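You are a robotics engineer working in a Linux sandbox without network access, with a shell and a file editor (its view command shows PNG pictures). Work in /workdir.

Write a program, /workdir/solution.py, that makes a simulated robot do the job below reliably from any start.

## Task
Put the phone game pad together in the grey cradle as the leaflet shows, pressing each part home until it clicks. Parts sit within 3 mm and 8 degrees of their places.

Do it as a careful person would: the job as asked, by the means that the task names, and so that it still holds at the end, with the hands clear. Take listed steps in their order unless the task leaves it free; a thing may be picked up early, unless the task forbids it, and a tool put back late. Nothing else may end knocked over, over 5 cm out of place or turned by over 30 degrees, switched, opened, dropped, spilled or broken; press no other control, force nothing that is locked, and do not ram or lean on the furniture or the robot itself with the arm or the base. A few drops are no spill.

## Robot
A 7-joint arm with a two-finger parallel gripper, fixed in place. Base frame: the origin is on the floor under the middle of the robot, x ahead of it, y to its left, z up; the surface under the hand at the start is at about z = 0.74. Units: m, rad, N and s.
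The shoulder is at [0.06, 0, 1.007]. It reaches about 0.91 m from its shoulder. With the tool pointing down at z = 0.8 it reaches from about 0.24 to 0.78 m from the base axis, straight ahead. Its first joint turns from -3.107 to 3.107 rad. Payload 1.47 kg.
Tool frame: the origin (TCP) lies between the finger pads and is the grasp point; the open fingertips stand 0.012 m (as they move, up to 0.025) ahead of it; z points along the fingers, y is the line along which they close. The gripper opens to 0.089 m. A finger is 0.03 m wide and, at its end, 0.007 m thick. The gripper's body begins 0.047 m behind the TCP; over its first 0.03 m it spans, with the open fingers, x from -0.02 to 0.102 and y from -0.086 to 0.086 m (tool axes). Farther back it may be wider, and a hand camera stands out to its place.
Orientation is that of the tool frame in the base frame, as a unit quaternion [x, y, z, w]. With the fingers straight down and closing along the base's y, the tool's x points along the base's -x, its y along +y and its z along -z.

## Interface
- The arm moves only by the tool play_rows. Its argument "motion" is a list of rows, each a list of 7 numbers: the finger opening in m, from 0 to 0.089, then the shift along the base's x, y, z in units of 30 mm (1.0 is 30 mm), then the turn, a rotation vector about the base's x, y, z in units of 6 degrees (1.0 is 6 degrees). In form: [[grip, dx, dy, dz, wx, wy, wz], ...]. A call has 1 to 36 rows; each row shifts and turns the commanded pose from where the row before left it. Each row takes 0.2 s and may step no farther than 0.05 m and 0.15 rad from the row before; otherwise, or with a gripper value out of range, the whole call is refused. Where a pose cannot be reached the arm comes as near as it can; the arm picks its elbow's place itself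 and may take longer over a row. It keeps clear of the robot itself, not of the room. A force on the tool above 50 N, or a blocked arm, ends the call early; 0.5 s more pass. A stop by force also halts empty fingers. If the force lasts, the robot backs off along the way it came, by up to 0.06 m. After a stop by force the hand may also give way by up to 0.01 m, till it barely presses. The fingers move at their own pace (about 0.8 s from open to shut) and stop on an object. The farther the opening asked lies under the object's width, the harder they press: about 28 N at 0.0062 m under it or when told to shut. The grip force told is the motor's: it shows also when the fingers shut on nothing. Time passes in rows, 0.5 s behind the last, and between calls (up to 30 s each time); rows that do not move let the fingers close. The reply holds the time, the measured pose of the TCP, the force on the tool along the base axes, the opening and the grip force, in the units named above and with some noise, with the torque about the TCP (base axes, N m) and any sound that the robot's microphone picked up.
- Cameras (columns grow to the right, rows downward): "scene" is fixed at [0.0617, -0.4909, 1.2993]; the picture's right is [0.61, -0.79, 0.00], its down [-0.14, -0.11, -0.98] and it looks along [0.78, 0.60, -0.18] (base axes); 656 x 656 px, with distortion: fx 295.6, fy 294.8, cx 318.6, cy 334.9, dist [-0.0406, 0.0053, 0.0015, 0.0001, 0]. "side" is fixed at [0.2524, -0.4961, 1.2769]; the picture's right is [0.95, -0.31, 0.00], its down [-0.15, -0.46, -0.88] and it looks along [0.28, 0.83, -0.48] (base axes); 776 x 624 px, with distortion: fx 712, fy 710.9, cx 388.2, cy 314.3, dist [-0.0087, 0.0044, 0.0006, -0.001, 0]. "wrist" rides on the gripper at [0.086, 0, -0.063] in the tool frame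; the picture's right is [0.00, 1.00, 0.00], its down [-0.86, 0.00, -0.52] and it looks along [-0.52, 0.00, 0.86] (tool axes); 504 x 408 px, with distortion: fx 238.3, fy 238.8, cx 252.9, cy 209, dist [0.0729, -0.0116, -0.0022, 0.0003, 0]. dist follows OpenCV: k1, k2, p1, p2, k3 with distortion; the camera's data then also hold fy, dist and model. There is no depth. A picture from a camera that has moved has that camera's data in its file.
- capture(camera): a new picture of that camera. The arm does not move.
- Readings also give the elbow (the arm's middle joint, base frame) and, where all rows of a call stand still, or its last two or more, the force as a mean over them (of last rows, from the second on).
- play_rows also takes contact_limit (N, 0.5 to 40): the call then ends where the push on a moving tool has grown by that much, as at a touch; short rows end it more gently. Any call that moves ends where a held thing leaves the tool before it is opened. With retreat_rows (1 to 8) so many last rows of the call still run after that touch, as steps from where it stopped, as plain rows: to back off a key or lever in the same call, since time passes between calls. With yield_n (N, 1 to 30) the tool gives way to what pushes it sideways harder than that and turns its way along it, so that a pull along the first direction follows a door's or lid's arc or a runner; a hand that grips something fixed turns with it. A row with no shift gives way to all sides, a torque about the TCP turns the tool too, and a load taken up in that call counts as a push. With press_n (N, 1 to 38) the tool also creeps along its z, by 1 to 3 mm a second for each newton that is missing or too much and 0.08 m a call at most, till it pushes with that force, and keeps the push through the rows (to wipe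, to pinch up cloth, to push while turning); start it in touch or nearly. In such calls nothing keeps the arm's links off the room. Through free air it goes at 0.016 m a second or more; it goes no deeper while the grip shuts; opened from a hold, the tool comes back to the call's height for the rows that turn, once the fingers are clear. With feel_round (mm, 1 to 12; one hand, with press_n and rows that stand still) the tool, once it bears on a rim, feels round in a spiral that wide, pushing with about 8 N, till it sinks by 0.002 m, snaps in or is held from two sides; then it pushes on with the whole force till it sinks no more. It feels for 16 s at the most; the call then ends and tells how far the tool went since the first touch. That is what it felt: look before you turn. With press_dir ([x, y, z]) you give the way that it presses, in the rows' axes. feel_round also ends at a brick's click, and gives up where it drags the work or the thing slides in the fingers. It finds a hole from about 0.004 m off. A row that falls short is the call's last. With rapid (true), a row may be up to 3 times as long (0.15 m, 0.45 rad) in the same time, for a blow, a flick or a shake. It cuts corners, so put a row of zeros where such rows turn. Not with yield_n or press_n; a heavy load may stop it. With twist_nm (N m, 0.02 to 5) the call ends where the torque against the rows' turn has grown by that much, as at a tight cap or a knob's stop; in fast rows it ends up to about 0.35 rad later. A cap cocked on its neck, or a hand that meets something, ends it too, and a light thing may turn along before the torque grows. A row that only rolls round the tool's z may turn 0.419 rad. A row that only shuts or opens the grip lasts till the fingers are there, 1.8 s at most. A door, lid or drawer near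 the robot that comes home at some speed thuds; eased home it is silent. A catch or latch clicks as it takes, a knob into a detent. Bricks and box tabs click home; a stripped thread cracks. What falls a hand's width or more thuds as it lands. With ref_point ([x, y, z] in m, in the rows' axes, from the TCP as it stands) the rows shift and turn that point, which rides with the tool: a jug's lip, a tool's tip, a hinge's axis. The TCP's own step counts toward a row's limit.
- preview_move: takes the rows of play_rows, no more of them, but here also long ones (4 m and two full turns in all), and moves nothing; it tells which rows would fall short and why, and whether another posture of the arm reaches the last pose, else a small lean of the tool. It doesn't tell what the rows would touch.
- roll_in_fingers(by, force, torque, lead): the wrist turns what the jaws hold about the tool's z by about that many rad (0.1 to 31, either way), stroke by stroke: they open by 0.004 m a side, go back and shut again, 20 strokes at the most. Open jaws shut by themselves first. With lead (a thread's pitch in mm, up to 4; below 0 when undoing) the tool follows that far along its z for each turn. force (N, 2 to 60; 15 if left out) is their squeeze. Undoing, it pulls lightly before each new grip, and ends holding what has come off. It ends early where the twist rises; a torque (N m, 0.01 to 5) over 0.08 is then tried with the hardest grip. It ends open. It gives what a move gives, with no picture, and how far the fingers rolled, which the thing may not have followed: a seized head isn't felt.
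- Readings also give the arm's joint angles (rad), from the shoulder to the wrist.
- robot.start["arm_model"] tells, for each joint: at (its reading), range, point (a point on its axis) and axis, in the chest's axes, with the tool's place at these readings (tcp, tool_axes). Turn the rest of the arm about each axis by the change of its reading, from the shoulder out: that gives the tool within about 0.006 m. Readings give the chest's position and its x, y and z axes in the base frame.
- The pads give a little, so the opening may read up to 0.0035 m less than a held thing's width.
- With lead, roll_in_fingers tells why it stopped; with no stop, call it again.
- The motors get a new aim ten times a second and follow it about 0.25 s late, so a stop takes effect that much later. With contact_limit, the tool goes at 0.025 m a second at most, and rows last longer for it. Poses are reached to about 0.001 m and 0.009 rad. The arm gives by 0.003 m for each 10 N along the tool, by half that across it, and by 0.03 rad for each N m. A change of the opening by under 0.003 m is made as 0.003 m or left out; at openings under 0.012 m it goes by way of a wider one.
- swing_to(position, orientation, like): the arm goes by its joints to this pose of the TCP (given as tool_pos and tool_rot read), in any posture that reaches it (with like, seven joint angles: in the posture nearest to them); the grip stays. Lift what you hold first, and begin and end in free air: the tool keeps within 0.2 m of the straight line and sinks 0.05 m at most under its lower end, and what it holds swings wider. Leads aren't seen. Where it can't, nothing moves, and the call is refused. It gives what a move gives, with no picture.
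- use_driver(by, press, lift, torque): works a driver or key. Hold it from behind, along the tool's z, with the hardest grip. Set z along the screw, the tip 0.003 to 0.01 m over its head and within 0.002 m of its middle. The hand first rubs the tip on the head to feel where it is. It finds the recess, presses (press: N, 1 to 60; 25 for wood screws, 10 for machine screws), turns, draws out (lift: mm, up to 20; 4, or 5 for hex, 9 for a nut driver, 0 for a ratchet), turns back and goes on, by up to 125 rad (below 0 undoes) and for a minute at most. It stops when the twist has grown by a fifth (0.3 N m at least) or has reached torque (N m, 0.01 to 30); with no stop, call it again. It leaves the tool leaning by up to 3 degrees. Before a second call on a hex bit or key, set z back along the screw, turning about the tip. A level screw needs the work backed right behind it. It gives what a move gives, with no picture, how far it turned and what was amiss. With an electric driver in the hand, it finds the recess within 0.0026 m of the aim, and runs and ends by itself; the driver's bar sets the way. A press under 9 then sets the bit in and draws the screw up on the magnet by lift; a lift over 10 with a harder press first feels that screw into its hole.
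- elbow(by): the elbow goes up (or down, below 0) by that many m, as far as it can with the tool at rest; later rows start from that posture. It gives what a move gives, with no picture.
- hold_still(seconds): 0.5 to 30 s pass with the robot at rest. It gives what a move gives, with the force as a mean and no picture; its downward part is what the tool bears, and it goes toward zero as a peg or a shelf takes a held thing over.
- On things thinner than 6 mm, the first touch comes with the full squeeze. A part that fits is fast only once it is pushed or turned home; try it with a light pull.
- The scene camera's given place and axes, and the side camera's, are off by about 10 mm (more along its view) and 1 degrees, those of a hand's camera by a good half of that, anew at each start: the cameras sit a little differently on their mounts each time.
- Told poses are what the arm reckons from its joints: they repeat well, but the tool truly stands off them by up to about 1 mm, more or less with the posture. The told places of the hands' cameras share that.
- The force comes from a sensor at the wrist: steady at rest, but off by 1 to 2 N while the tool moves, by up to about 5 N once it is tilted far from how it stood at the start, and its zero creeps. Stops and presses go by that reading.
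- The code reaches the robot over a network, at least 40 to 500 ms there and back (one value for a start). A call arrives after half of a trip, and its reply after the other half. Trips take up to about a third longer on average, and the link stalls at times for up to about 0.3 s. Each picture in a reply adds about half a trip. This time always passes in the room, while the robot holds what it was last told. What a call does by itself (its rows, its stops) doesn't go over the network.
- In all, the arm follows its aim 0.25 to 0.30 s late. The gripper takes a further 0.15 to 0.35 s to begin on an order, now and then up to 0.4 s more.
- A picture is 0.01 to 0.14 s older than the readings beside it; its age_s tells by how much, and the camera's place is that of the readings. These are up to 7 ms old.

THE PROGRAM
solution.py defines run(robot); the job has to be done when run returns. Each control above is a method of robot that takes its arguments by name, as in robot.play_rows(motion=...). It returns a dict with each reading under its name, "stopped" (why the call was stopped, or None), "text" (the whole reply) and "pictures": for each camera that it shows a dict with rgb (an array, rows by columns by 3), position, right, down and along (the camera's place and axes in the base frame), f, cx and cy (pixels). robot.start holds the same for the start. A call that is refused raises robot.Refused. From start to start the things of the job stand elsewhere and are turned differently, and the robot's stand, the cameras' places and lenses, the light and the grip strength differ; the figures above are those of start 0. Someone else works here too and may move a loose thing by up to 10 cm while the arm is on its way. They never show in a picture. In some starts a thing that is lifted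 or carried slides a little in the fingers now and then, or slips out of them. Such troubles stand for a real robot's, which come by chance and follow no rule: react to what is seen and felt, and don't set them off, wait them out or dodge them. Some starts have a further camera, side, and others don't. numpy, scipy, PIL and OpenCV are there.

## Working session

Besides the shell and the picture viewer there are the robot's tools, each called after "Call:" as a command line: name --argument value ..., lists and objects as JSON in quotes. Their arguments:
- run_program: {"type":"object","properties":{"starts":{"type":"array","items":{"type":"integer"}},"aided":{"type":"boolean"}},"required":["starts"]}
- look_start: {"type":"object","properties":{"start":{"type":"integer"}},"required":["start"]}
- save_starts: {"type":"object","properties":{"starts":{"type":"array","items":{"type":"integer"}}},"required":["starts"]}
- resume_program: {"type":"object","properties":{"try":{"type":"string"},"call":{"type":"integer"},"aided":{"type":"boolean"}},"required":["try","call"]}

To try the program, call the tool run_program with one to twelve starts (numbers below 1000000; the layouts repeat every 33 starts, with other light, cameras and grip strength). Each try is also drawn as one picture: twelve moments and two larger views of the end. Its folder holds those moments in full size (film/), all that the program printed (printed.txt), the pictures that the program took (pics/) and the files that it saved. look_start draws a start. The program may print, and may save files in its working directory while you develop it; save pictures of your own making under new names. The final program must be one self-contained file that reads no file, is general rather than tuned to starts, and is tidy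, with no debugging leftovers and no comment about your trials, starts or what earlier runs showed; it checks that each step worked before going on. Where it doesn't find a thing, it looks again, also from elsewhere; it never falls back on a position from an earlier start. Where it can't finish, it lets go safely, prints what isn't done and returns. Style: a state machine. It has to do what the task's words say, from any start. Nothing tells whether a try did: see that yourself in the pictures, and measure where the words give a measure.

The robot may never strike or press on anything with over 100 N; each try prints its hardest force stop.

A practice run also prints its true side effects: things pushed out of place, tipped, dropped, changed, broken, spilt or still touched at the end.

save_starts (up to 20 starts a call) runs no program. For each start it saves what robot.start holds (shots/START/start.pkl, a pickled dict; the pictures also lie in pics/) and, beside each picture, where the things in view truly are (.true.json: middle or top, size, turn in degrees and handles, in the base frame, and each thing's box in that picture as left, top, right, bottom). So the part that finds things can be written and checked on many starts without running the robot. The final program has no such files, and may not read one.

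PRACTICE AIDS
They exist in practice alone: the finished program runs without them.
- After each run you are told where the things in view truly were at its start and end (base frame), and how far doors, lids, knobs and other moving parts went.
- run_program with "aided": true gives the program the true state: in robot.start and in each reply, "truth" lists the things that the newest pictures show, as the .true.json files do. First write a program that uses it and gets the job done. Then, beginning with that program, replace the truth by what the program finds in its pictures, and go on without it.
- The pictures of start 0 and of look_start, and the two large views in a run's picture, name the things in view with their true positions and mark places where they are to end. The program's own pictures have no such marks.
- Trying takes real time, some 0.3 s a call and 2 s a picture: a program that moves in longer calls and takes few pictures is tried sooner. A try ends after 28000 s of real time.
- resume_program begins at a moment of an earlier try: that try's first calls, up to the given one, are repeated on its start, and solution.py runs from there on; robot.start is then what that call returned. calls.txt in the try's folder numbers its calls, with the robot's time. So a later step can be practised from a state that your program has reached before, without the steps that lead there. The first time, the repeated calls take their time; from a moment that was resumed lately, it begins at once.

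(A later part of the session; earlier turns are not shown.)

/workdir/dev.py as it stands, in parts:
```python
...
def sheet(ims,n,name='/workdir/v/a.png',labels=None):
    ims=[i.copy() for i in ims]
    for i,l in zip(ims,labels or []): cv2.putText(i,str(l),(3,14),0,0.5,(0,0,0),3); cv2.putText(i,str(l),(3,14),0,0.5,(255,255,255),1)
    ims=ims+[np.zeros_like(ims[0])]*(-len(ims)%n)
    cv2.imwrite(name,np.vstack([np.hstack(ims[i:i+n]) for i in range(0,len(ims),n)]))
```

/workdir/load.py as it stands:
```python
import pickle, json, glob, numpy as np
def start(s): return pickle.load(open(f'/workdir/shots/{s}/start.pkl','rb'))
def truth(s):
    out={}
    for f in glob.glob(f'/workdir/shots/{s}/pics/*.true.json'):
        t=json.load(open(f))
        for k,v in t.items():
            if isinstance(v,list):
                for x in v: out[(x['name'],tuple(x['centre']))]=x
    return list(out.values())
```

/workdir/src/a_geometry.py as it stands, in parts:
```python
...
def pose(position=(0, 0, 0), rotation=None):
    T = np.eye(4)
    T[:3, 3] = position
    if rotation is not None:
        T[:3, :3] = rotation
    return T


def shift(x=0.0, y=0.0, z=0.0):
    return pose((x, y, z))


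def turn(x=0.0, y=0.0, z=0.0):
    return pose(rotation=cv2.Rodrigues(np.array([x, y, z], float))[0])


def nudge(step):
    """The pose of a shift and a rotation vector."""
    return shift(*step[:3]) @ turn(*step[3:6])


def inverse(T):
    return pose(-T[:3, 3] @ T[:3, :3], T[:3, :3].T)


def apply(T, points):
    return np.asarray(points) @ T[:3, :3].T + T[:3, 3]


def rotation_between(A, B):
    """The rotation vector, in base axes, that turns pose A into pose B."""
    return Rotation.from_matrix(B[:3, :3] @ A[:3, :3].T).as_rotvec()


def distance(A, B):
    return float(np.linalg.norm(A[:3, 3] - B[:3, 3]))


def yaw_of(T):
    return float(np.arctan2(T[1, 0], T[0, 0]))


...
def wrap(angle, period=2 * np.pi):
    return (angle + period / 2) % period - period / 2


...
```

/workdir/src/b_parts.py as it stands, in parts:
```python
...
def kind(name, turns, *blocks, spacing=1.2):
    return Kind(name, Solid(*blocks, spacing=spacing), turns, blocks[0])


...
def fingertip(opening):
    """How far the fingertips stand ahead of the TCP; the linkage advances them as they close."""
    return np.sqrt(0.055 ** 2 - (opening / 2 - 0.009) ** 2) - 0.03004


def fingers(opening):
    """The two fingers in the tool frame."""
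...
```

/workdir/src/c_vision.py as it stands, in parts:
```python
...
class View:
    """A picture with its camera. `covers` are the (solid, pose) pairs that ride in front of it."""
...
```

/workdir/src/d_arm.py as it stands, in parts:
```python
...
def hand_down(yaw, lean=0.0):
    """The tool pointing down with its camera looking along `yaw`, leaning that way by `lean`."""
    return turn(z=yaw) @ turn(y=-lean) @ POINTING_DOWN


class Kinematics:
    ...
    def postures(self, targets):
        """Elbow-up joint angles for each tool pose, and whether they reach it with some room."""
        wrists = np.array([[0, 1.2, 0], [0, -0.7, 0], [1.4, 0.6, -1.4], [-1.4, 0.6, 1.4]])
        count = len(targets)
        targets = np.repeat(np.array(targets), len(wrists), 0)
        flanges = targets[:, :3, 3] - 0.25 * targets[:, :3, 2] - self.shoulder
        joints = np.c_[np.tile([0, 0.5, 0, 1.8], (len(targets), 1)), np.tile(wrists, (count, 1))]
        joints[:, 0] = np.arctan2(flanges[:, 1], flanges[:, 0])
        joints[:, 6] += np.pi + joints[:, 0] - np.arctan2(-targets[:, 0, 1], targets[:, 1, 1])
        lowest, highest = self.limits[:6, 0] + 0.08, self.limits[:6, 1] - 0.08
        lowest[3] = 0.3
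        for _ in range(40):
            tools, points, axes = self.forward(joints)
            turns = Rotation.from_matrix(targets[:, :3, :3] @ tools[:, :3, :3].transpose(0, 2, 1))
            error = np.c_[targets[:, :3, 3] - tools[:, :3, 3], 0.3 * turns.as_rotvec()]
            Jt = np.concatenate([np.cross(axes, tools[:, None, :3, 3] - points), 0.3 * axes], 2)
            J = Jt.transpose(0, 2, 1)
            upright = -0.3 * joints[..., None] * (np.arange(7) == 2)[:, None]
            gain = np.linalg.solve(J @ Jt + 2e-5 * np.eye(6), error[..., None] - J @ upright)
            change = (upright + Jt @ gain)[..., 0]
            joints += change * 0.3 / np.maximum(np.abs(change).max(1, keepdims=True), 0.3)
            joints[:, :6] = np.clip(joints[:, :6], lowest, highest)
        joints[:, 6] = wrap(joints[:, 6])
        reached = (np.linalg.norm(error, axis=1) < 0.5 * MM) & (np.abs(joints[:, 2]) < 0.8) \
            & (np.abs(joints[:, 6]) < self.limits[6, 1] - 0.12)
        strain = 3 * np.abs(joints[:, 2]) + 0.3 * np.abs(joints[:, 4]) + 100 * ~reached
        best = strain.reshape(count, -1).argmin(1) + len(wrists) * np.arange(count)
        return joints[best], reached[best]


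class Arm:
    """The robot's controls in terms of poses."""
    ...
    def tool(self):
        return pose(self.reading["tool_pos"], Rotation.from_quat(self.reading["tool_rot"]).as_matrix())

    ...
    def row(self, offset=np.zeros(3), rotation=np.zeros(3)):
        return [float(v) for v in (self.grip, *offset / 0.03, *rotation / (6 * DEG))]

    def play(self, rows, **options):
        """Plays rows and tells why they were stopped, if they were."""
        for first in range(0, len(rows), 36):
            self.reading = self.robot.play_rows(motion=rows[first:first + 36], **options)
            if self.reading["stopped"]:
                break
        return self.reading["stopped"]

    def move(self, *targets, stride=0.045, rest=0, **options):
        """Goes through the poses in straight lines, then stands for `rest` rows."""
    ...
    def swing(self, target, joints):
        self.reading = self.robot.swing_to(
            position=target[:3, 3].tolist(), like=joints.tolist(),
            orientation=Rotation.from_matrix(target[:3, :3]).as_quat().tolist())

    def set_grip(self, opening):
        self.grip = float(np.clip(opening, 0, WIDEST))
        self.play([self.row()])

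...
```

```bash
cd /workdir && sed -i 's/lowest\[3\] = 0.3/lowest[3] = 0.65/' src/d_arm.py && mkdir -p exp && cat > exp/e1.py <<'E'

import pickle
HE=nudge(np.array(HEVALS))
NAMES={'shell':'pad shell','motor':'rumble motor','cell':'pouch cell','board':'pad circuit board','cover':'pad cover'}
GR={'shell':(58,3,0),'motor':(24,6.5,4.5),'cell':(32,3.3,0),'board':(42,-0.8,0),'stick module':(15,4,0),'cover':(58,7,0),'steering key':(24,7,0),'thumb cap':(19,9,0)}
def run(robot):
    arm=Arm(robot); arm.mount=HE; K=arm.kinematics; log=[]; TR={}
    PAD=shift(0.5493,-0.0791,0.74)@turn(z=-89.91*DEG)
    def note(r):
        if r.get('truth'):
            for t in r['truth']:
                old=TR.setdefault(t['name'],[])
                if len(old)>=(2 if t['name'] in('rumble motor','stick module','thumb cap') else 1) or any(np.linalg.norm(np.array(o['centre'])-t['centre'])<0.01 for o in old):
                    old.pop(int(np.argmin([np.linalg.norm(np.array(o['centre'])-t['centre']) for o in old])))
                old.append(t)
    def look(tag):
        r=robot.capture(camera='wrist'); note(r); log.append((tag,r['pictures']['wrist'],arm.tool,arm.opening,r.get('truth')))
        return View(r['pictures']['wrist'],HE,[(fingers(arm.opening),arm.tool)])
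    def settle(T):
        for i in range(3):
            arm.move(T,rest=1)
            if distance(arm.tool,T)<0.15e-3 and np.linalg.norm(rotation_between(arm.tool,T))<0.002: break
    def far(T):
        arm.move(pose([*arm.tool[:2,3],max(0.88,arm.tool[2,3])],arm.tool[:3,:3]))
        U=pose([*T[:2,3],max(0.88,T[2,3])],T[:3,:3]); q,ok=K.postures([U]); arm.swing(U,q[0]); arm.move(T,rest=1)
    def say(tag,T=None):
        r=arm.reading; d=(apply(inverse(PAD),arm.tool[:3,3])-apply(inverse(PAD),T[:3,3]))*1000
        extra={k:v for k,v in r.items() if k not in('stopped','text','t','tool_pos','tool_rot','contact_force','moment','opening','gripper_force','joint angles','elbow','chest position','chest axes','pictures','truth')}
        print('  ',tag,d.round(2),'F',(np.array(r['contact_force'])@PAD[:3,:3]).round(1),'w',r['opening'],(r['stopped'] or '')[:30],extra or '')
    note(robot.start)
    for t in STATIC:
        if not any(np.linalg.norm(np.array(o['centre'])-t['centre'])<0.01 for o in TR.get(t['name'],[])): TR.setdefault(t['name'],[]).append(t)
    try:
      if FIRST==0:
        T=shift(0.5,-0.1,0.9)@hand_down(1.0); far(T)
        for i in range(3): arm.play([arm.row()]); say('zero',T)
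        for i in range(4): arm.move(T,rest=1); say('corr',T); print(rotation_between(arm.tool,T).round(4))
        for i in range(4): arm.play([arm.row(np.array([0,0.0002,0]))]); say('0.2mm',T)
        print(robot.preview_move(motion=[arm.row(np.array([0.5,0,0]))]))
      for si,st in list(enumerate(STEPS))[FIRST:LAST]:
        k=st.kind; name=NAMES.get(k.name,k.name); w,tz,ox=GR.get(k.name,(10,6.5,0))
        def cur():
            c=[t for t in TR[name] if np.linalg.norm(np.array(t['centre'][:2])-PAD[:2,3])>0.07]
            t=min(c,key=lambda t:np.hypot(t['centre'][0]-.06,t['centre'][1]))
            return shift(*t['centre'][:2],t['foot_top_z'][0])@turn(z=t['yaw']*DEG)
        print(si,k.name)
        P=cur(); seat=PAD@st.seat
        best=None
        for sym in range(k.turns or 12):
            S=turn(z=2*np.pi*sym/(k.turns or 12))
            for yaw in (0,np.pi):
                G=shift(ox*MM*np.sign(st.seat[0,3]),0,tz*MM+fingertip(w*MM))@hand_down(yaw)
                q,ok=K.postures([P@S@G,seat@G]); c=abs(q[0,6])*0.3+abs(q[0,6]-q[1,6])*0.3+(yaw>0)*0.1
                if ok.all() and (best is None or c<best[0]): best=(c,S,G)
        if best is None:
            print('  too far'); continue
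        _,S,G=best
        arm.grip=min(WIDEST,w*MM+0.02)
        far(shift(z=0.06)@P@S@G); v=look(f'{si} pre')
        if distance(cur(),P)>0.004: print('moved'); P=cur(); far(shift(z=0.06)@P@S@G); v=look(f'{si} pre')
        f=fit(k.solid,P@S,[v],[2e-3,2e-3,1e-5,1e-5,1e-5,0.05 if k.turns else 1e-5]); print('   fit',(f.pose[:3,3]-P[:3,3]).round(4),round(f.support,2))
        P=f.pose; arm.grip=min(WIDEST,w*MM+0.008); settle(shift(z=0.015)@P@G); arm.move(P@G,contact_limit=6); say('down',P@G)
        arm.set_grip(0); say('shut',P@G)
        G=inverse(P)@arm.tool
        arm.move(shift(z=0.06)@arm.tool); 
        A=shift(z=0.022)@seat@G; far(A); v=look(f'{si} above')
        held=arm.tool@inverse(G)
        f=fit(k.solid,held,[v],[1e-3,1e-3,1e-5,1e-5,1e-5,0.02 if k.turns else 1e-5],frame=arm.tool); print('   held',((f.pose[:3,3]-held[:3,3])@PAD[:3,:3]*1000).round(2),round(wrap(yaw_of(f.pose)-yaw_of(held))/DEG,2),round(f.support,2))
        G=inverse(f.pose)@arm.tool
        c=fit(CRADLE.solid,PAD,[v],[1e-3,1e-3,1e-5,1e-5,1e-5,0.005],covers=[(k.solid,f.pose)]+[(s.kind.solid,PAD@s.seat) for s in STEPS[:si]]); print('   cradle',((c.pose[:3,3]-PAD[:3,3])@PAD[:3,:3]*1000).round(2),round(wrap(yaw_of(c.pose)-yaw_of(PAD))/DEG,2),round(c.support,2))
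        goal=c.pose@st.seat@G
        for off in (2.5,1.2,0.6,0):
            O=shift(*(PAD[:3,1]*off*MM)); settle(shift(z=0.012)@O@goal)
            arm.move(shift(z=-0.006)@O@goal,stride=0.002,contact_limit=3); say(f'off {off}',goal)
            if 'click' in arm.reading['text']: print(arm.reading['text']); break
        look(f'{si} touch')
        for F in (8,16,28):
            arm.play([arm.row()]*5,press_n=F); say(f'press {F}',goal)
            if 'click' in arm.reading['text']: print(arm.reading['text'][-200:]); break
        arm.set_grip(w*MM+0.003); say('open',goal)
        arm.move(shift(z=0.035)@arm.tool); arm.set_grip(0.07); look(f'{si} after')
        for t in TR[name]:
            if np.linalg.norm(np.array(t['centre'][:2])-seat[:2,3])<0.015: print('   truth',(apply(inverse(PAD),t['centre'])*1000).round(1),t['yaw'],t['tilt'],t['foot_top_z'])
    finally:
        pickle.dump(log,open('log.pkl','wb'))
E
cat > mk.py <<'E'
"""dev: python mk.py exp/file.py [NAME=value ...] -> solution.py from the sections + an experiment"""
import sys,glob,numpy as np
from load import truth
upto=sys.argv[2] if len(sys.argv)>2 and '=' not in sys.argv[2] else 'z'
s=''.join(open(f).read() for f in sorted(glob.glob('src/*.py')) if f[4]<=upto)
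s+='\n'+''.join(a+'\n' for a in sys.argv[2:] if '=' in a)
e=open(sys.argv[1]).read()
if 'HEVALS' in e: s+=f'HEVALS={np.load("he19.npy").tolist()}\nSTATIC={truth(19)}\n'
open('solution.py','w').write(s+e)
E
python mk.py exp/e1.py FIRST=0 LAST=6 && python -c "import solution"
```

```text
(no output)
```

Call:
run_program --starts '[19]' --aided true

```text
start 19: the program ran to its end; ended at 309 s after 243 calls; force stops 0; side effects: none; picture: runs/007_start19/film.png
truly, at the start (base frame, m): pad shell middle [0.7, -0.07, 0.754], turned -92.0 degrees; pouch cell middle [0.578, -0.367, 0.756], turned -87.0 degrees; rumble motor middle [0.539, -0.249, 0.749], turned -165.0 degrees; rumble motor middle [0.588, -0.453, 0.745], turned -125.0 degrees; pad circuit board middle [0.7, 0.105, 0.754], turned -87.0 degrees; stick module middle [0.779, -0.378, 0.748], turned -45.0 degrees; stick module middle [0.39, -0.363, 0.748], turned 165.0 degrees; pad cover middle [0.7, -0.258, 0.753], turned -88.0 degrees; steering key middle [0.616, 0.155, 0.75], turned 60.0 degrees; red button middle [0.496, 0.001, 0.745], turned -169.0 degrees; orange button middle [0.408, -0.056, 0.746], turned -34.0 degrees; teal button middle [0.424, 0.144, 0.746], turned -46.0 degrees; purple button middle [0.538, -0.193, 0.746], turned -25.0 degrees; white button middle [0.488, -0.158, 0.746], turned -78.0 degrees; thumb cap middle [0.437, -0.189, 0.749], turned -27.0 degrees; thumb cap middle [0.703, 0.276, 0.749], turned 58.0 degrees
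truly, at the end (base frame, m): pad shell middle [0.578, -0.081, 0.769], turned -90.0 degrees; pouch cell middle [0.572, -0.081, 0.766], turned -90.0 degrees; rumble motor middle [0.578, -0.028, 0.768], turned -90.0 degrees; rumble motor middle [0.578, -0.134, 0.768], turned -90.0 degrees; pad circuit board middle [0.576, -0.081, 0.776], turned -89.0 degrees; stick module middle [0.779, -0.378, 0.748], turned -45.0 degrees; stick module middle [0.525, -0.054, 0.758], turned -119.0 degrees; pad cover middle [0.7, -0.258, 0.753], turned -88.0 degrees; steering key middle [0.616, 0.155, 0.75], turned 60.0 degrees; red button middle [0.496, 0.001, 0.745], turned -169.0 degrees; orange button middle [0.408, -0.056, 0.746], turned -34.0 degrees; teal button middle [0.424, 0.144, 0.746], turned -46.0 degrees; purple button middle [0.538, -0.193, 0.746], turned -25.0 degrees; white button middle [0.488, -0.158, 0.746], turned -78.0 degrees; thumb cap middle [0.437, -0.189, 0.749], turned -27.0 degrees; thumb cap middle [0.703, 0.276, 0.749], turned 58.0 degrees
0.0188  {'mean force': [-8.12, 1.19, 25.44], "joints allow a turn about the tool's z of": [5.411, -1.92]}
   open [0.43 5.65 7.49] F [-0.1  0.   0.5] w 0.0452  {'mean force': [-0.29, -0.03, 0.66], "joints allow a turn about the tool's z of": [5.411, -1.92]}
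5 stick module
   fit [ 0.      0.0008 -0.    ] 0.91
   down [-0.51 -0.12 -0.84] F [ 0.1 -0.   0.2] w 0.0232  {"joints allow a turn about the tool's z of": [4.363, -3.142]}
   shut [-0.51  0.08 -0.64] F [0.1 0.1 0.4] w 0.0152  {'mean force': [0.02, -0.09, 0.31], "joints allow a turn about the tool's z of": [4.363, -3.142]}
   held [ 0.02 -0.99 -0.  ] 1.22 0.75
   cradle [ 0.1  -0.22 -0.  ] 0.04 0.5
   off 2.5 [-0.16  2.59  2.6 ] F [-0.  -0.3  1. ] w 0.0152 stopped in row 8: the force on {"joints allow a turn about the tool's z of": [5.411, -2.094], 'stopped in row 8': "the force on the tool changed by as much as was asked; the commanded pose now lies on the row's line, as far along as the tool got"}
   off 1.2 [0.23 1.09 2.2 ] F [-0.  -0.4  1.1] w 0.0152 stopped in row 8: the force on {"joints allow a turn about the tool's z of": [5.411, -2.094], 'stopped in row 8': "the force on the tool changed by as much as was asked; the commanded pose now lies on the row's line, as far along as the tool got"}
   off 0.6 [0.23 0.89 2.1 ] F [ 0.1 -0.   1. ] w 0.0152 stopped in row 7: the force on {"joints allow a turn about the tool's z of": [5.411, -2.094], 'stopped in row 7': "the force on the tool changed by as much as was asked; the commanded pose now lies on the row's line, as far along as the tool got"}
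   off 0 [0.63 0.49 2.1 ] F [-0.  -0.2  1.3] w 0.0152 stopped in row 8: the force on {"joints allow a turn about the tool's z of": [5.411, -2.094], 'stopped in row 8': "the force on the tool changed by as much as was asked; the commanded pose now lies on the row's line, as far along as the tool got"}
   press 8 [0.63 0.99 1.4 ] F [-0.5 -3.2  7.8] w 0.0152  {'mean force': [-2.9, 0.29, 6.72], "joints allow a turn about the tool's z of": [5.411, -2.094]}
   press 16 [0.83 1.69 1.1 ] F [-0.7 -5.3 15.3] w 0.0152  {'mean force': [-5.39, 0.6, 14.67], "joints allow a turn about the tool's z of": [5.411, -2.094]}
   press 28 [1.24 2.89 1.  ] F [ -0.6 -10.6  27.8] w 0.0152  {'mean force': [-10.48, 0.85, 26.22], "joints allow a turn about the tool's z of": [5.411, -2.094]}
   open [1.24 2.29 1.8 ] F [-0.  -0.4  0.4] w 0.0181  {'mean force': [-0.3, -0.01, 0.86], "joints allow a turn about the tool's z of": [5.411, -2.094]}
```

```bash
cd /workdir && sed -e "s/\"joints allow a turn about the tool's z of\": \[[^]]*\]//" -e "s/'stopped in row [0-9]*': \"[^\"]*\"//" runs/007_start19/printed.txt | cut -c1-220
```

```text
   zero [0.  0.2 0.3] F [-0.1  0.   0.2] w 0.0887  {'mean force': [0.0, -0.01, 0.09], }
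   zero [0.  0.2 0.3] F [0.  0.  0.1] w 0.0887  {'mean force': [-0.02, -0.02, 0.1], }
   zero [0.  0.2 0.3] F [-0.1  0.   0.2] w 0.0887  {'mean force': [-0.02, -0.01, 0.13], }
   corr [ 0.5 -0.6 -0.8] F [-0.1 -0.2  0.1] w 0.0887  {}
[-0.008  -0.0021 -0.0016]
   corr [-0.7  0.3  0.4] F [0.  0.1 0. ] w 0.0887  {}
[ 0.0054 -0.0016  0.0074]
   corr [ 0.2 -0.7  0.4] F [ 0.1 -0.1  0.1] w 0.0887  {}
[-0.0002  0.0045 -0.0016]
   corr [ 0.2  0.9 -0.6] F [0. 0. 0.] w 0.0887  {}
[-0.0006 -0.0072 -0.0016]
   0.2mm [ 0.2  0.8 -0.6] F [0. 0. 0.] w 0.0887  {}
   0.2mm [ 0.2  0.8 -0.6] F [ 0.1 -0.   0. ] w 0.0887  {}
   0.2mm [-0.7  0.3 -0.8] F [ 0.1 -0.1  0.1] w 0.0887  {}
   0.2mm [-0.5  0.3 -0.7] F [ 0.1 -0.   0. ] w 0.0887  {}
{'stopped': None, 'text': 'would fall short: row 1 (row 1: the arm is stretched; short by 0.239 m and 0.0 rad; no clear posture reaches the last pose from here)', 'would fall short': 'row 1 (row 1: the arm is stretched; 
0 shell
   fit [-0.0007  0.0005 -0.    ] 0.5
   down [0.16 0.25 0.61] F [ 0.1 -0.1  0. ] w 0.0659  {}
   shut [-0.04  0.35  0.91] F [-0.  -0.1  0.1] w 0.058  {'mean force': [-0.01, -0.14, 0.18], }
   held [-0.5   0.22  0.01] -0.01 0.54
   cradle [ 0.33  0.   -0.01] 0.05 0.9
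   off 2.5 [0.24 2.27 7.21] F [-0.1 -0.9  0.3] w 0.058 stopped in row 4: the force on {, }
   off 1.2 [-0.17  0.97  5.81] F [-0.1 -0.8  0.2] w 0.058 stopped in row 5: the force on {, }
   off 0.6 [-0.27  0.27  0.11] F [-0.1 -0.2  0.5] w 0.058 stopped in row 10: the force o {, }
   off 0 [ 0.33 -0.33 -0.09] F [0.  0.  0.7] w 0.058 stopped in row 9: the force on {, }
   press 8 [0.43 0.37 0.01] F [-0.5 -4.   8. ] w 0.058  {'mean force': [-2.97, 0.34, 7.37], }
   press 16 [ 0.43  0.47 -0.09] F [-1.1 -7.9 16.1] w 0.058  {'mean force': [-7.33, 1.06, 14.89], }
   press 28 [ 0.43  0.47 -0.49] F [ -2.7 -11.5  25.7] w 0.058  {'mean force': [-11.97, 2.56, 25.45], }
   open [ 0.33  0.27 -0.39] F [ 0.2 -0.   0.1] w 0.0608  {'mean force': [-0.03, -0.13, 0.12], }
   truth [ 0.9  0.7 22. ] -90.0 0 [0.752, 0.772]
1 motor
   fit [0.0002 0.0008 0.    ] 0.94
   down [-0.65  0.04 -0.38] F [ 0.1 -0.1  0.3] w 0.0319  {}
   shut [-0.55  0.04 -0.08] F [ 0.2 -0.1  0.6] w 0.0239  {'mean force': [-0.03, -0.14, 0.37], }
   held [ 0.29 -1.07 -0.  ] -0.07 0.9
   cradle [ 0.43 -0.31 -0.  ] -0.14 0.75
   off 2.5 [-0.05  2.51  5.5 ] F [ 0.1 -0.3  0.7] w 0.0239 stopped in row 5: the force on {, }
   off 1.2 [0.15 1.01 5.4 ] F [0.3 0.2 0.3] w 0.0239 stopped in row 5: the force on {, }
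   off 0.6 [-0.45  0.41  5.5 ] F [0.  0.2 0.6] w 0.0239 stopped in row 5: the force on {, }
   off 0 [0.05 0.31 5.6 ] F [0.  0.3 0.6] w 0.0239 stopped in row 5: the force on {, }
   press 8 [0.25 0.41 1.8 ] F [-0.1 -2.8  6.4] w 0.0239  {'mean force': [-2.08, -0.03, 5.27], }
   press 16 [0.15 0.61 0.8 ] F [-0.3 -8.1 16.7] w 0.0239  {'mean force': [-7.22, 0.3, 14.73], }
   press 28 [ 0.25  0.51 -2.8 ] F [ -0.6 -14.8  29.1] w 0.0239  {'mean force': [-12.03, 0.51, 24.09], , 'heard': 'snap'}
   open [ 0.55  0.31 -1.5 ] F [ 0.8 -0.7 -0.5] w 0.0268  {'mean force': [-0.47, -0.52, 0.0], , 'heard': 'pop'}
   truth [-52.1   2.8  25. ] -87.0 8 [0.758, 0.772]
2 motor
   fit [ 0.0003  0.0012 -0.    ] 0.99
   down [ 0.21 -0.51 -0.08] F [ 0.1 -0.   0. ] w 0.0325  {}
   shut [ 0.31 -0.51  0.22] F [-0.1 -0.1  0.4] w 0.0239  {'mean force': [-0.09, 0.02, 0.17], }
   held [-0.1 -0.4 -0. ] 0.76 0.8
   cradle [ 0.07 -0.16 -0.  ] -0.03 0.83
   off 2.5 [-1.00e-02  2.71e+00  1.06e+01] F [-0.2 -0.6  2. ] w 0.0239 stopped in row 4: the force on {, }
   off 1.2 [-1.00e-02  1.01e+00  1.10e+01] F [-0.2 -0.2  1.1] w 0.0239 stopped in row 4: the force on {, }
   off 0.6 [-0.71  1.01 10.7 ] F [-0.5 -0.3  1.7] w 0.0239 stopped in row 3: the force on {, }
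   off 0 [-1.00e-02  3.10e-01  1.07e+01] F [-0.6 -0.4  1.5] w 0.0239 stopped in row 4: the force on {, }
   press 8 [1.39 1.   8.3 ] F [ 0.3 -1.   6.8] w 0.0239  {'mean force': [-0.9, -0.1, 4.97], }
   press 16 [0.99 1.81 8.  ] F [-0.8 -4.9 15.7] w 0.0239  {'mean force': [-4.81, 0.76, 14.78], }
   press 28 [1.09 2.81 7.8 ] F [-2.2 -8.7 26.5] w 0.0239  {'mean force': [-9.44, 2.81, 25.97], }
   open [0.99 2.41 8.9 ] F [-0.2 -0.8  2.4] w 0.0268  {'mean force': [-0.73, 0.26, 2.28], }
   truth [53.9  4.6 25. ] -89.0 3 [0.759, 0.772]
3 cell
   fit [ 0.      0.0003 -0.    ] 0.95
   down [-0.32 -0.4   0.19] F [-0.1  0.2  0. ] w 0.0395  {}
   shut [-0.42 -0.3   0.39] F [-0.1  0.2  0.2] w 0.0319  {'mean force': [0.09, 0.01, 0.09], }
   held [-0.14 -1.02  0.  ] 0.16 0.97
   cradle [-0.11 -0.5  -0.  ] -0.01 0.59
   off 2.5 [-0.48  2.35  8.5 ] F [-0.1  0.   0.8] w 0.0319 stopped in row 5: the force on {, }
   off 1.2 [0.32 2.05 8.1 ] F [0.1 0.1 0.7] w 0.0319 stopped in row 4: the force on {, }
   off 0.6 [0.32 1.05 8.2 ] F [-0.2  0.5  0.6] w 0.0319 stopped in row 4: the force on {, }
   off 0 [0.02 0.85 8.1 ] F [ 0.1 -0.2  0.7] w 0.0319 stopped in row 4: the force on {, }
   press 8 [0.12 1.15 7.8 ] F [-0.2 -1.3  8.1] w 0.0319  {'mean force': [-1.17, 0.11, 6.74], }
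   press 16 [0.12 2.15 6.8 ] F [-1.1 -3.9 15.6] w 0.0319  {'mean force': [-3.72, 0.84, 14.29], }
   press 28 [0.12 2.95 5.9 ] F [-2.  -9.2 29.1] w 0.0319  {'mean force': [-8.19, 1.53, 25.86], }
   open [0.22 2.95 8.2 ] F [0.  0.1 0. ] w 0.0348  {'mean force': [0.09, -0.02, 0.29], }
   truth [ 0.9  5.7 24. ] -90.0 1 [0.76, 0.767]
4 board
   fit [-0.0012  0.0015 -0.    ] 0.9
   down [ 0.05  0.3  -0.13] F [0.  0.1 0. ] w 0.05  {}
   shut [-0.25  0.61  2.87] F [ 0.2 -2.2  5. ] w 0.0188  {'mean force': [-1.55, -0.16, 3.19], }
   held [ 0.24 -0.19 -0.  ] -0.52 0.35
   cradle [ 0.14 -0.15  0.  ] 0.08 0.53
   off 2.5 [-0.68  2.85 10.59] F [-0.1 -0.1  0.7] w 0.0188 stopped in row 4: the force on {, }
   off 1.2 [ 0.22  0.95 10.39] F [-0.  -0.1  1.1] w 0.0188 stopped in row 3: the force on {, }
   off 0.6 [ 0.32  0.95 10.49] F [-0.1 -0.3  1. ] w 0.0188 stopped in row 3: the force on {, }
   off 0 [-0.58  0.35  9.99] F [ 0.1 -0.2  0.5] w 0.0188 stopped in row 4: the force on {, }
   press 8 [0.02 1.85 9.69] F [-0.7 -2.5  8.4] w 0.0188  {'mean force': [-1.66, 0.54, 6.58], }
   press 16 [0.12 2.85 7.49] F [-1.  -3.9 14.2] w 0.0188  {'mean force': [-4.1, 0.41, 13.11], , 'heard': 'snap'}
   press 28 [0.43 5.05 6.69] F [-1.  -8.2 26.5] w 0.0188  {'mean force': [-8.12, 1.19, 25.44], }
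   open [0.43 5.65 7.49] F [-0.1  0.   0.5] w 0.0452  {'mean force': [-0.29, -0.03, 0.66], }
5 stick module
   fit [ 0.      0.0008 -0.    ] 0.91
   down [-0.51 -0.12 -0.84] F [ 0.1 -0.   0.2] w 0.0232  {}
   shut [-0.51  0.08 -0.64] F [0.1 0.1 0.4] w 0.0152  {'mean force': [0.02, -0.09, 0.31], }
   held [ 0.02 -0.99 -0.  ] 1.22 0.75
   cradle [ 0.1  -0.22 -0.  ] 0.04 0.5
   off 2.5 [-0.16  2.59  2.6 ] F [-0.  -0.3  1. ] w 0.0152 stopped in row 8: the force on {, }
   off 1.2 [0.23 1.09 2.2 ] F [-0.  -0.4  1.1] w 0.0152 stopped in row 8: the force on {, }
   off 0.6 [0.23 0.89 2.1 ] F [ 0.1 -0.   1. ] w 0.0152 stopped in row 7: the force on {, }
   off 0 [0.63 0.49 2.1 ] F [-0.  -0.2  1.3] w 0.0152 stopped in row 8: the force on {, }
   press 8 [0.63 0.99 1.4 ] F [-0.5 -3.2  7.8] w 0.0152  {'mean force': [-2.9, 0.29, 6.72], }
   press 16 [0.83 1.69 1.1 ] F [-0.7 -5.3 15.3] w 0.0152  {'mean force': [-5.39, 0.6, 14.67], }
   press 28 [1.24 2.89 1.  ] F [ -0.6 -10.6  27.8] w 0.0152  {'mean force': [-10.48, 0.85, 26.22], }
   open [1.24 2.29 1.8 ] F [-0.  -0.4  0.4] w 0.0181  {'mean force': [-0.3, -0.01, 0.86], }
```

View /workdir/runs/007_start19/film.png

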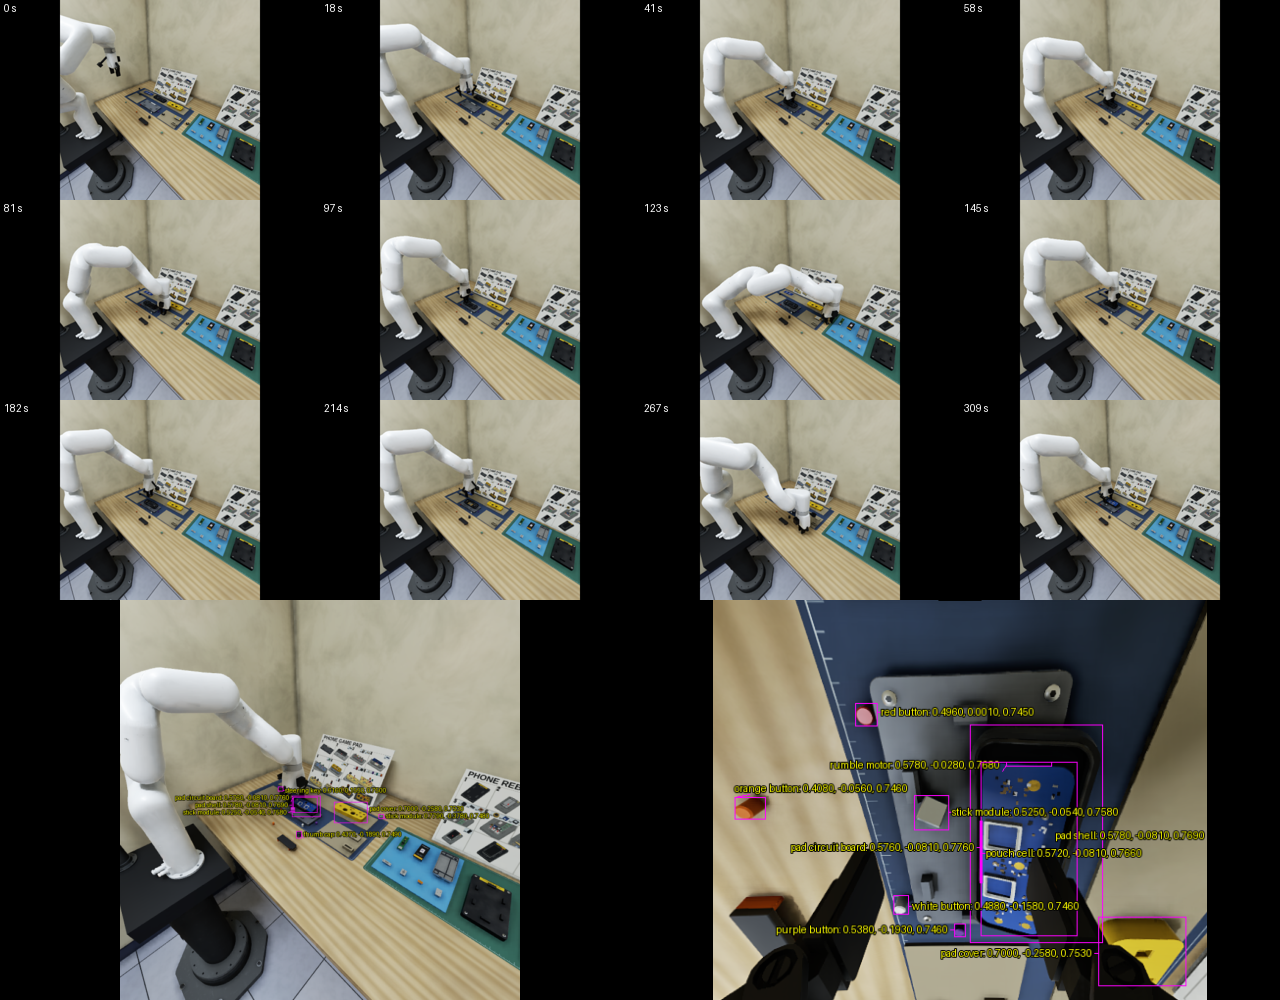

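```bash
cd /workdir && cat >> dev.py <<'E'
import pickle
def runlog(run):
    import glob; return pickle.load(open(glob.glob(f'/workdir/runs/{run:03d}_*/log.pkl')[0],'rb'))
def crop(rgb,box=(100,130,404,408),s=1.5,gamma=0.5):
    x0,y0,x1,y1=box; return cv2.resize((255*(np.asarray(rgb)[y0:y1,x0:x1,::-1][::-1,::-1]/255.)**gamma).astype(np.uint8),None,fx=s,fy=s,interpolation=cv2.INTER_CUBIC)
E
python - <<'E'
exec(open('/workdir/dev.py').read())
L=[l for l in runlog(7) if 'pre' not in l[0]]
sheet([crop(l[1]['rgb'],(130,130,374,360),1.3) for l in L],6,labels=[l[0] for l in L])
E
head -40 runs/007_start19/calls.txt | cut -c1-200
```

```text
1 0.9 s play_rows
2 6.6 s swing_to
3 7.7 s play_rows
4 8.6 s play_rows
5 9.5 s play_rows
6 10.3 s play_rows
7 11.4 s play_rows
8 12.5 s play_rows
9 13.6 s play_rows
10 14.7 s play_rows
11 15.5 s play_rows
12 16.4 s play_rows
13 17.3 s play_rows
14 18.2 s play_rows
15 18.3 s preview_move
16 19.7 s play_rows
17 24.5 s swing_to
18 25.8 s play_rows
19 26.0 s capture
20 27.4 s play_rows
21 28.4 s play_rows
22 29.5 s play_rows
23 30.8 s play_rows
24 32.9 s play_rows
25 34.1 s play_rows
26 35.4 s play_rows
27 37.1 s swing_to
28 38.4 s play_rows
29 38.6 s capture
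30 39.8 s play_rows
31 41.0 s play_rows
32 42.1 s play_rows
33 43.5 s play_rows
34 44.6 s play_rows
35 45.7 s play_rows
36 46.8 s play_rows
37 48.5 s play_rows
38 49.5 s play_rows
39 50.7 s play_rows
40 51.8 s play_rows
```

View /workdir/v/a.png

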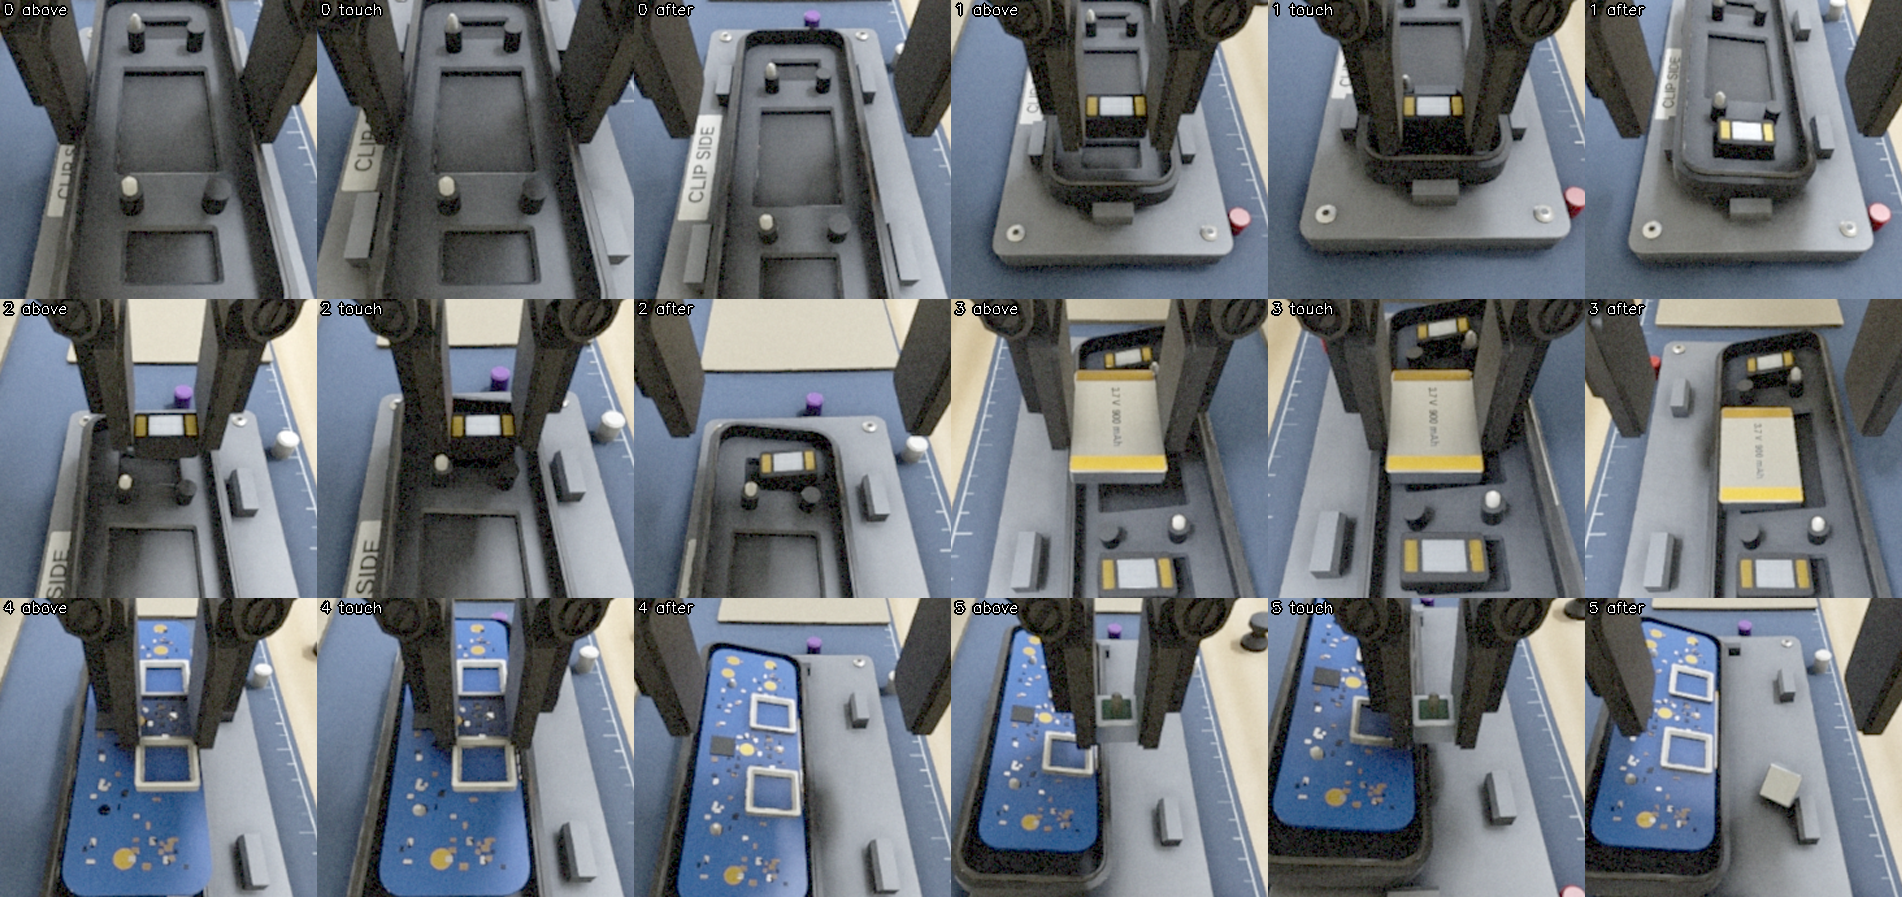

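```bash
cd /workdir
cat > exp/e2.py <<'E'

import pickle
def run(robot):
    arm=Arm(robot); K=arm.kinematics; log=[]
    def rec(tag): log.append((tag,{k:v for k,v in arm.reading.items() if k not in('pictures','truth')}))
    def say(tag):
        r=arm.reading; rec(tag); print(tag,np.round(np.array(r['tool_pos'])*1000,1),np.round(r['contact_force'],1),np.round(r['moment'],2),(r['stopped'] or '')[:40])
    T=shift(0.5493,-0.079,0.83)@hand_down(np.pi/2); arm.grip=0; q,ok=K.postures([T]); arm.swing(T,q[0]); arm.set_grip(0); rec('start')
    for i in range(25): arm.play([arm.row(np.array([0,0,-0.0003]))]); rec('z')
    for i in range(25): arm.play([arm.row(np.array([0.0002,0,0]))]); rec('x')
    for i in range(10): arm.play([arm.row(np.array([-0.0002,0,0]))]); rec('-x')
    for i in range(6):
        arm.play([arm.row(np.array([0,0,0.01]))]); rec('up'); arm.play([arm.row(np.array([0,0,-0.01]))]); rec('dn')
    for i in range(6):
        arm.play([arm.row(np.array([0,0,0.002]))]*5+[arm.row(np.array([0,0,-0.002]))]*5); rec('updn')
    S=shift(0.5493,-0.079,0.782)@hand_down(np.pi/2)
    def touch():
        arm.move(shift(z=0.01)@arm.tool); arm.move(S); arm.move(shift(z=-0.012)@S,stride=0.002,contact_limit=2); say('touch')
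    touch(); arm.play([arm.row()]*5,press_n=20); say('press20'); arm.play([arm.row()]*3); say('rest')
    touch(); arm.play([arm.row()]*5,press_n=20,yield_n=1.5); say('press20 yield'); arm.play([arm.row()]*10,press_n=20,yield_n=1.5); say('again');arm.play([arm.row()]*3); say('rest')
    touch(); arm.play([arm.row()]*5,press_n=20,press_dir=[-0.3,0.04,-1]); say('press20 dir'); arm.play([arm.row()]*3); say('rest')
    touch()
    for i in range(4): arm.play([arm.row(np.array([0,0,-0.002]))]); say('step')
    touch()
    for i in range(4): arm.play([arm.row(np.array([-0.0006,0.0001,-0.002]))]); say('stepc')
    touch(); arm.play([arm.row(np.array([0,0,-0.002]))]*4,yield_n=1.5); say('step yield')
    touch(); arm.play([arm.row()]*5,press_n=20,feel_round=2); say('feel'); print(arm.reading['text'])
    arm.move(shift(z=0.03)@arm.tool)
    pickle.dump(log,open('log.pkl','wb'))
E
python mk.py exp/e2.py
```

```text
(no output)
```

Call:
run_program --starts '[19]' --aided true

```text
start 19: the program ran to its end; ended at 151 s after 119 calls; force stops 0; side effects: none; picture: runs/008_start19/film.png
truly, at the start (base frame, m): pad shell middle [0.7, -0.07, 0.754], turned -92.0 degrees; pouch cell middle [0.578, -0.367, 0.756], turned -87.0 degrees; rumble motor middle [0.539, -0.249, 0.749], turned -165.0 degrees; rumble motor middle [0.588, -0.453, 0.745], turned -125.0 degrees; pad circuit board middle [0.7, 0.105, 0.754], turned -87.0 degrees; stick module middle [0.779, -0.378, 0.748], turned -45.0 degrees; stick module middle [0.39, -0.363, 0.748], turned 165.0 degrees; pad cover middle [0.7, -0.258, 0.753], turned -88.0 degrees; steering key middle [0.616, 0.155, 0.75], turned 60.0 degrees; red button middle [0.496, 0.001, 0.745], turned -169.0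 degrees; orange button middle [0.408, -0.056, 0.746], turned -34.0 degrees; teal button middle [0.424, 0.144, 0.746], turned -46.0 degrees; purple button middle [0.538, -0.193, 0.746], turned -25.0 degrees; white button middle [0.488, -0.158, 0.746], turned -78.0 degrees; thumb cap middle [0.437, -0.189, 0.749], turned -27.0 degrees; thumb cap middle [0.703, 0.276, 0.749], turned 58.0 degrees
truly, at the end (base frame, m): pad shell middle [0.7, -0.07, 0.754], turned -92.0 degrees; pouch cell middle [0.578, -0.367, 0.756], turned -87.0 degrees; rumble motor middle [0.539, -0.249, 0.749], turned -165.0 degrees; rumble motor middle [0.588, -0.453, 0.745], turned -125.0 degrees; pad circuit board middle [0.7, 0.105, 0.754], turned -87.0 degrees; stick module middle [0.779, -0.378, 0.748], turned -45.0 degrees; stick module middle [0.39, -0.363, 0.748], turned 165.0 degrees; pad cover middle [0.7, -0.258, 0.753], turned -88.0 degrees; steering key middle [0.616, 0.155, 0.75], turned 60.0 degrees; red button middle [0.496, 0.001, 0.745], turned -169.0 degrees; orange button middle [0.408, -0.056, 0.746], turned -34.0 degrees; teal button middle [0.424, 0.144, 0.746], turned -46.0 degrees; purple button middle [0.538, -0.193, 0.746], turned -25.0 degrees; white button middle [0.488, -0.158, 0.746], turned -78.0 degrees; thumb cap middle [0.437, -0.189, 0.749], turned -27.0 degrees; thumb cap middle [0.703, 0.276, 0.749], turned 58.0 degrees
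touch [549.3 -78.5 775.7] [ 0.  -0.1  0.3] [0.01 0.   0.01] stopped in row 6: the force on the tool 
press20 [549.4 -78.6 775.6] [-10.2   1.4  20.6] [0.1  0.25 0.04] 
rest [549.4 -78.6 775.6] [-10.2   1.6  20.7] [0.08 0.25 0.02] 
touch [549.4 -79.3 775.4] [ 0.1 -0.3  0.4] [ 0.02 -0.01  0.01] stopped in row 6: the force on the tool 
press20 yield [549.2 -79.3 775.3] [-1.2  0.  17.4] [-0.09  0.04  0.  ] 
again [549.3 -79.3 775.3] [-0.3  0.2 20. ] [0.03 0.02 0.  ] 
rest [549.3 -79.3 775.3] [-0.3  0.  20. ] [0.05 0.02 0.01] 
touch [548.3 -79.6 775.6] [-0.1 -0.1  0.4] [-0.01  0.01  0.  ] stopped in row 4: the force on the tool 
press20 dir [548.  -79.5 775.5] [-6.   0.5 22.9] [0.07 0.13 0.01] 
rest [548.  -79.5 775.5] [-5.8  0.5 22.8] [0.07 0.16 0.01] 
touch [548.4 -78.7 775.7] [-0.1  0.   0.2] [-0.01 -0.01  0.  ] stopped in row 4: the force on the tool 
step [548.5 -78.7 775.7] [-1.8  0.3  4.1] [-0.01  0.03 -0.01] 
step [548.5 -78.7 775.7] [-2.7  1.6  7.7] [-0.02  0.05 -0.02] 
step [548.5 -78.7 775.7] [-4.8  1.8 11.8] [ 0.    0.1  -0.01] 
step [548.5 -78.7 775.7] [-7.   2.3 15.9] [-0.02  0.13 -0.01] 
touch [548.7 -79.1 775.7] [ 0.1 -0.1  0.4] [-0.02  0.01  0.01] stopped in row 5: the force on the tool 
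stepc [548.8 -79.1 775.7] [-1.4  0.2  3.8] [0.02 0.06 0.02] 
stepc [548.8 -79.1 775.7] [-3.9  0.5  8.2] [0.03 0.11 0.03] 
stepc [548.7 -79.1 775.7] [-3.2  0.7 11.1] [0.05 0.12 0.02] 
stepc [548.7 -79.1 775.7] [-5.1  1.1 15. ] [0.06 0.16 0.02] 
touch [549.5 -79.6 775.6] [ 0.  -0.1  0. ] [ 0.   -0.01  0.  ] stopped in row 6: the force on the tool 
step yield [549.7 -79.6 775.6] [-5.1  0.8 15.5] [ 0.06  0.11 -0.02] 
touch [549.8 -78.8 775.6] [-0.3 -0.2  0.4] [ 0.03 -0.01  0.01] stopped in row 6: the force on the tool 
feel [549.6 -78.8 775.6] [2.3 0.3 8.2] [ 0.05 -0.06  0.  ] 
t: 149.4
tool_pos: [0.5496, -0.0788, 0.7756]
tool_rot: [0.709, -0.705, 0.005, -0.005]
contact_force: [2.3, 0.3, 8.2]
mean force: [1.71, 0.33, 8.14]
moment: [0.05, -0.06, 0.0]
opening: 0.0
gripper_force: 23.3
joint angles: [-0.129, 0.384, -0.031, 2.154, 0.026, 0.59, 1.386]
elbow: [0.2169, -0.0221, 1.259]
joints allow a turn about the tool's z of: [2.269, -5.236]
the tool went since the first touch: [-0.0003, 0.0, 0.0]
chest position: [-0.0003, 0.0001, 1.0069]
chest axes: [[1.0, 0.0, 0.0001], [0.0, 1.0, 0.0], [-0.0001, 0.0, 1.0]]
```

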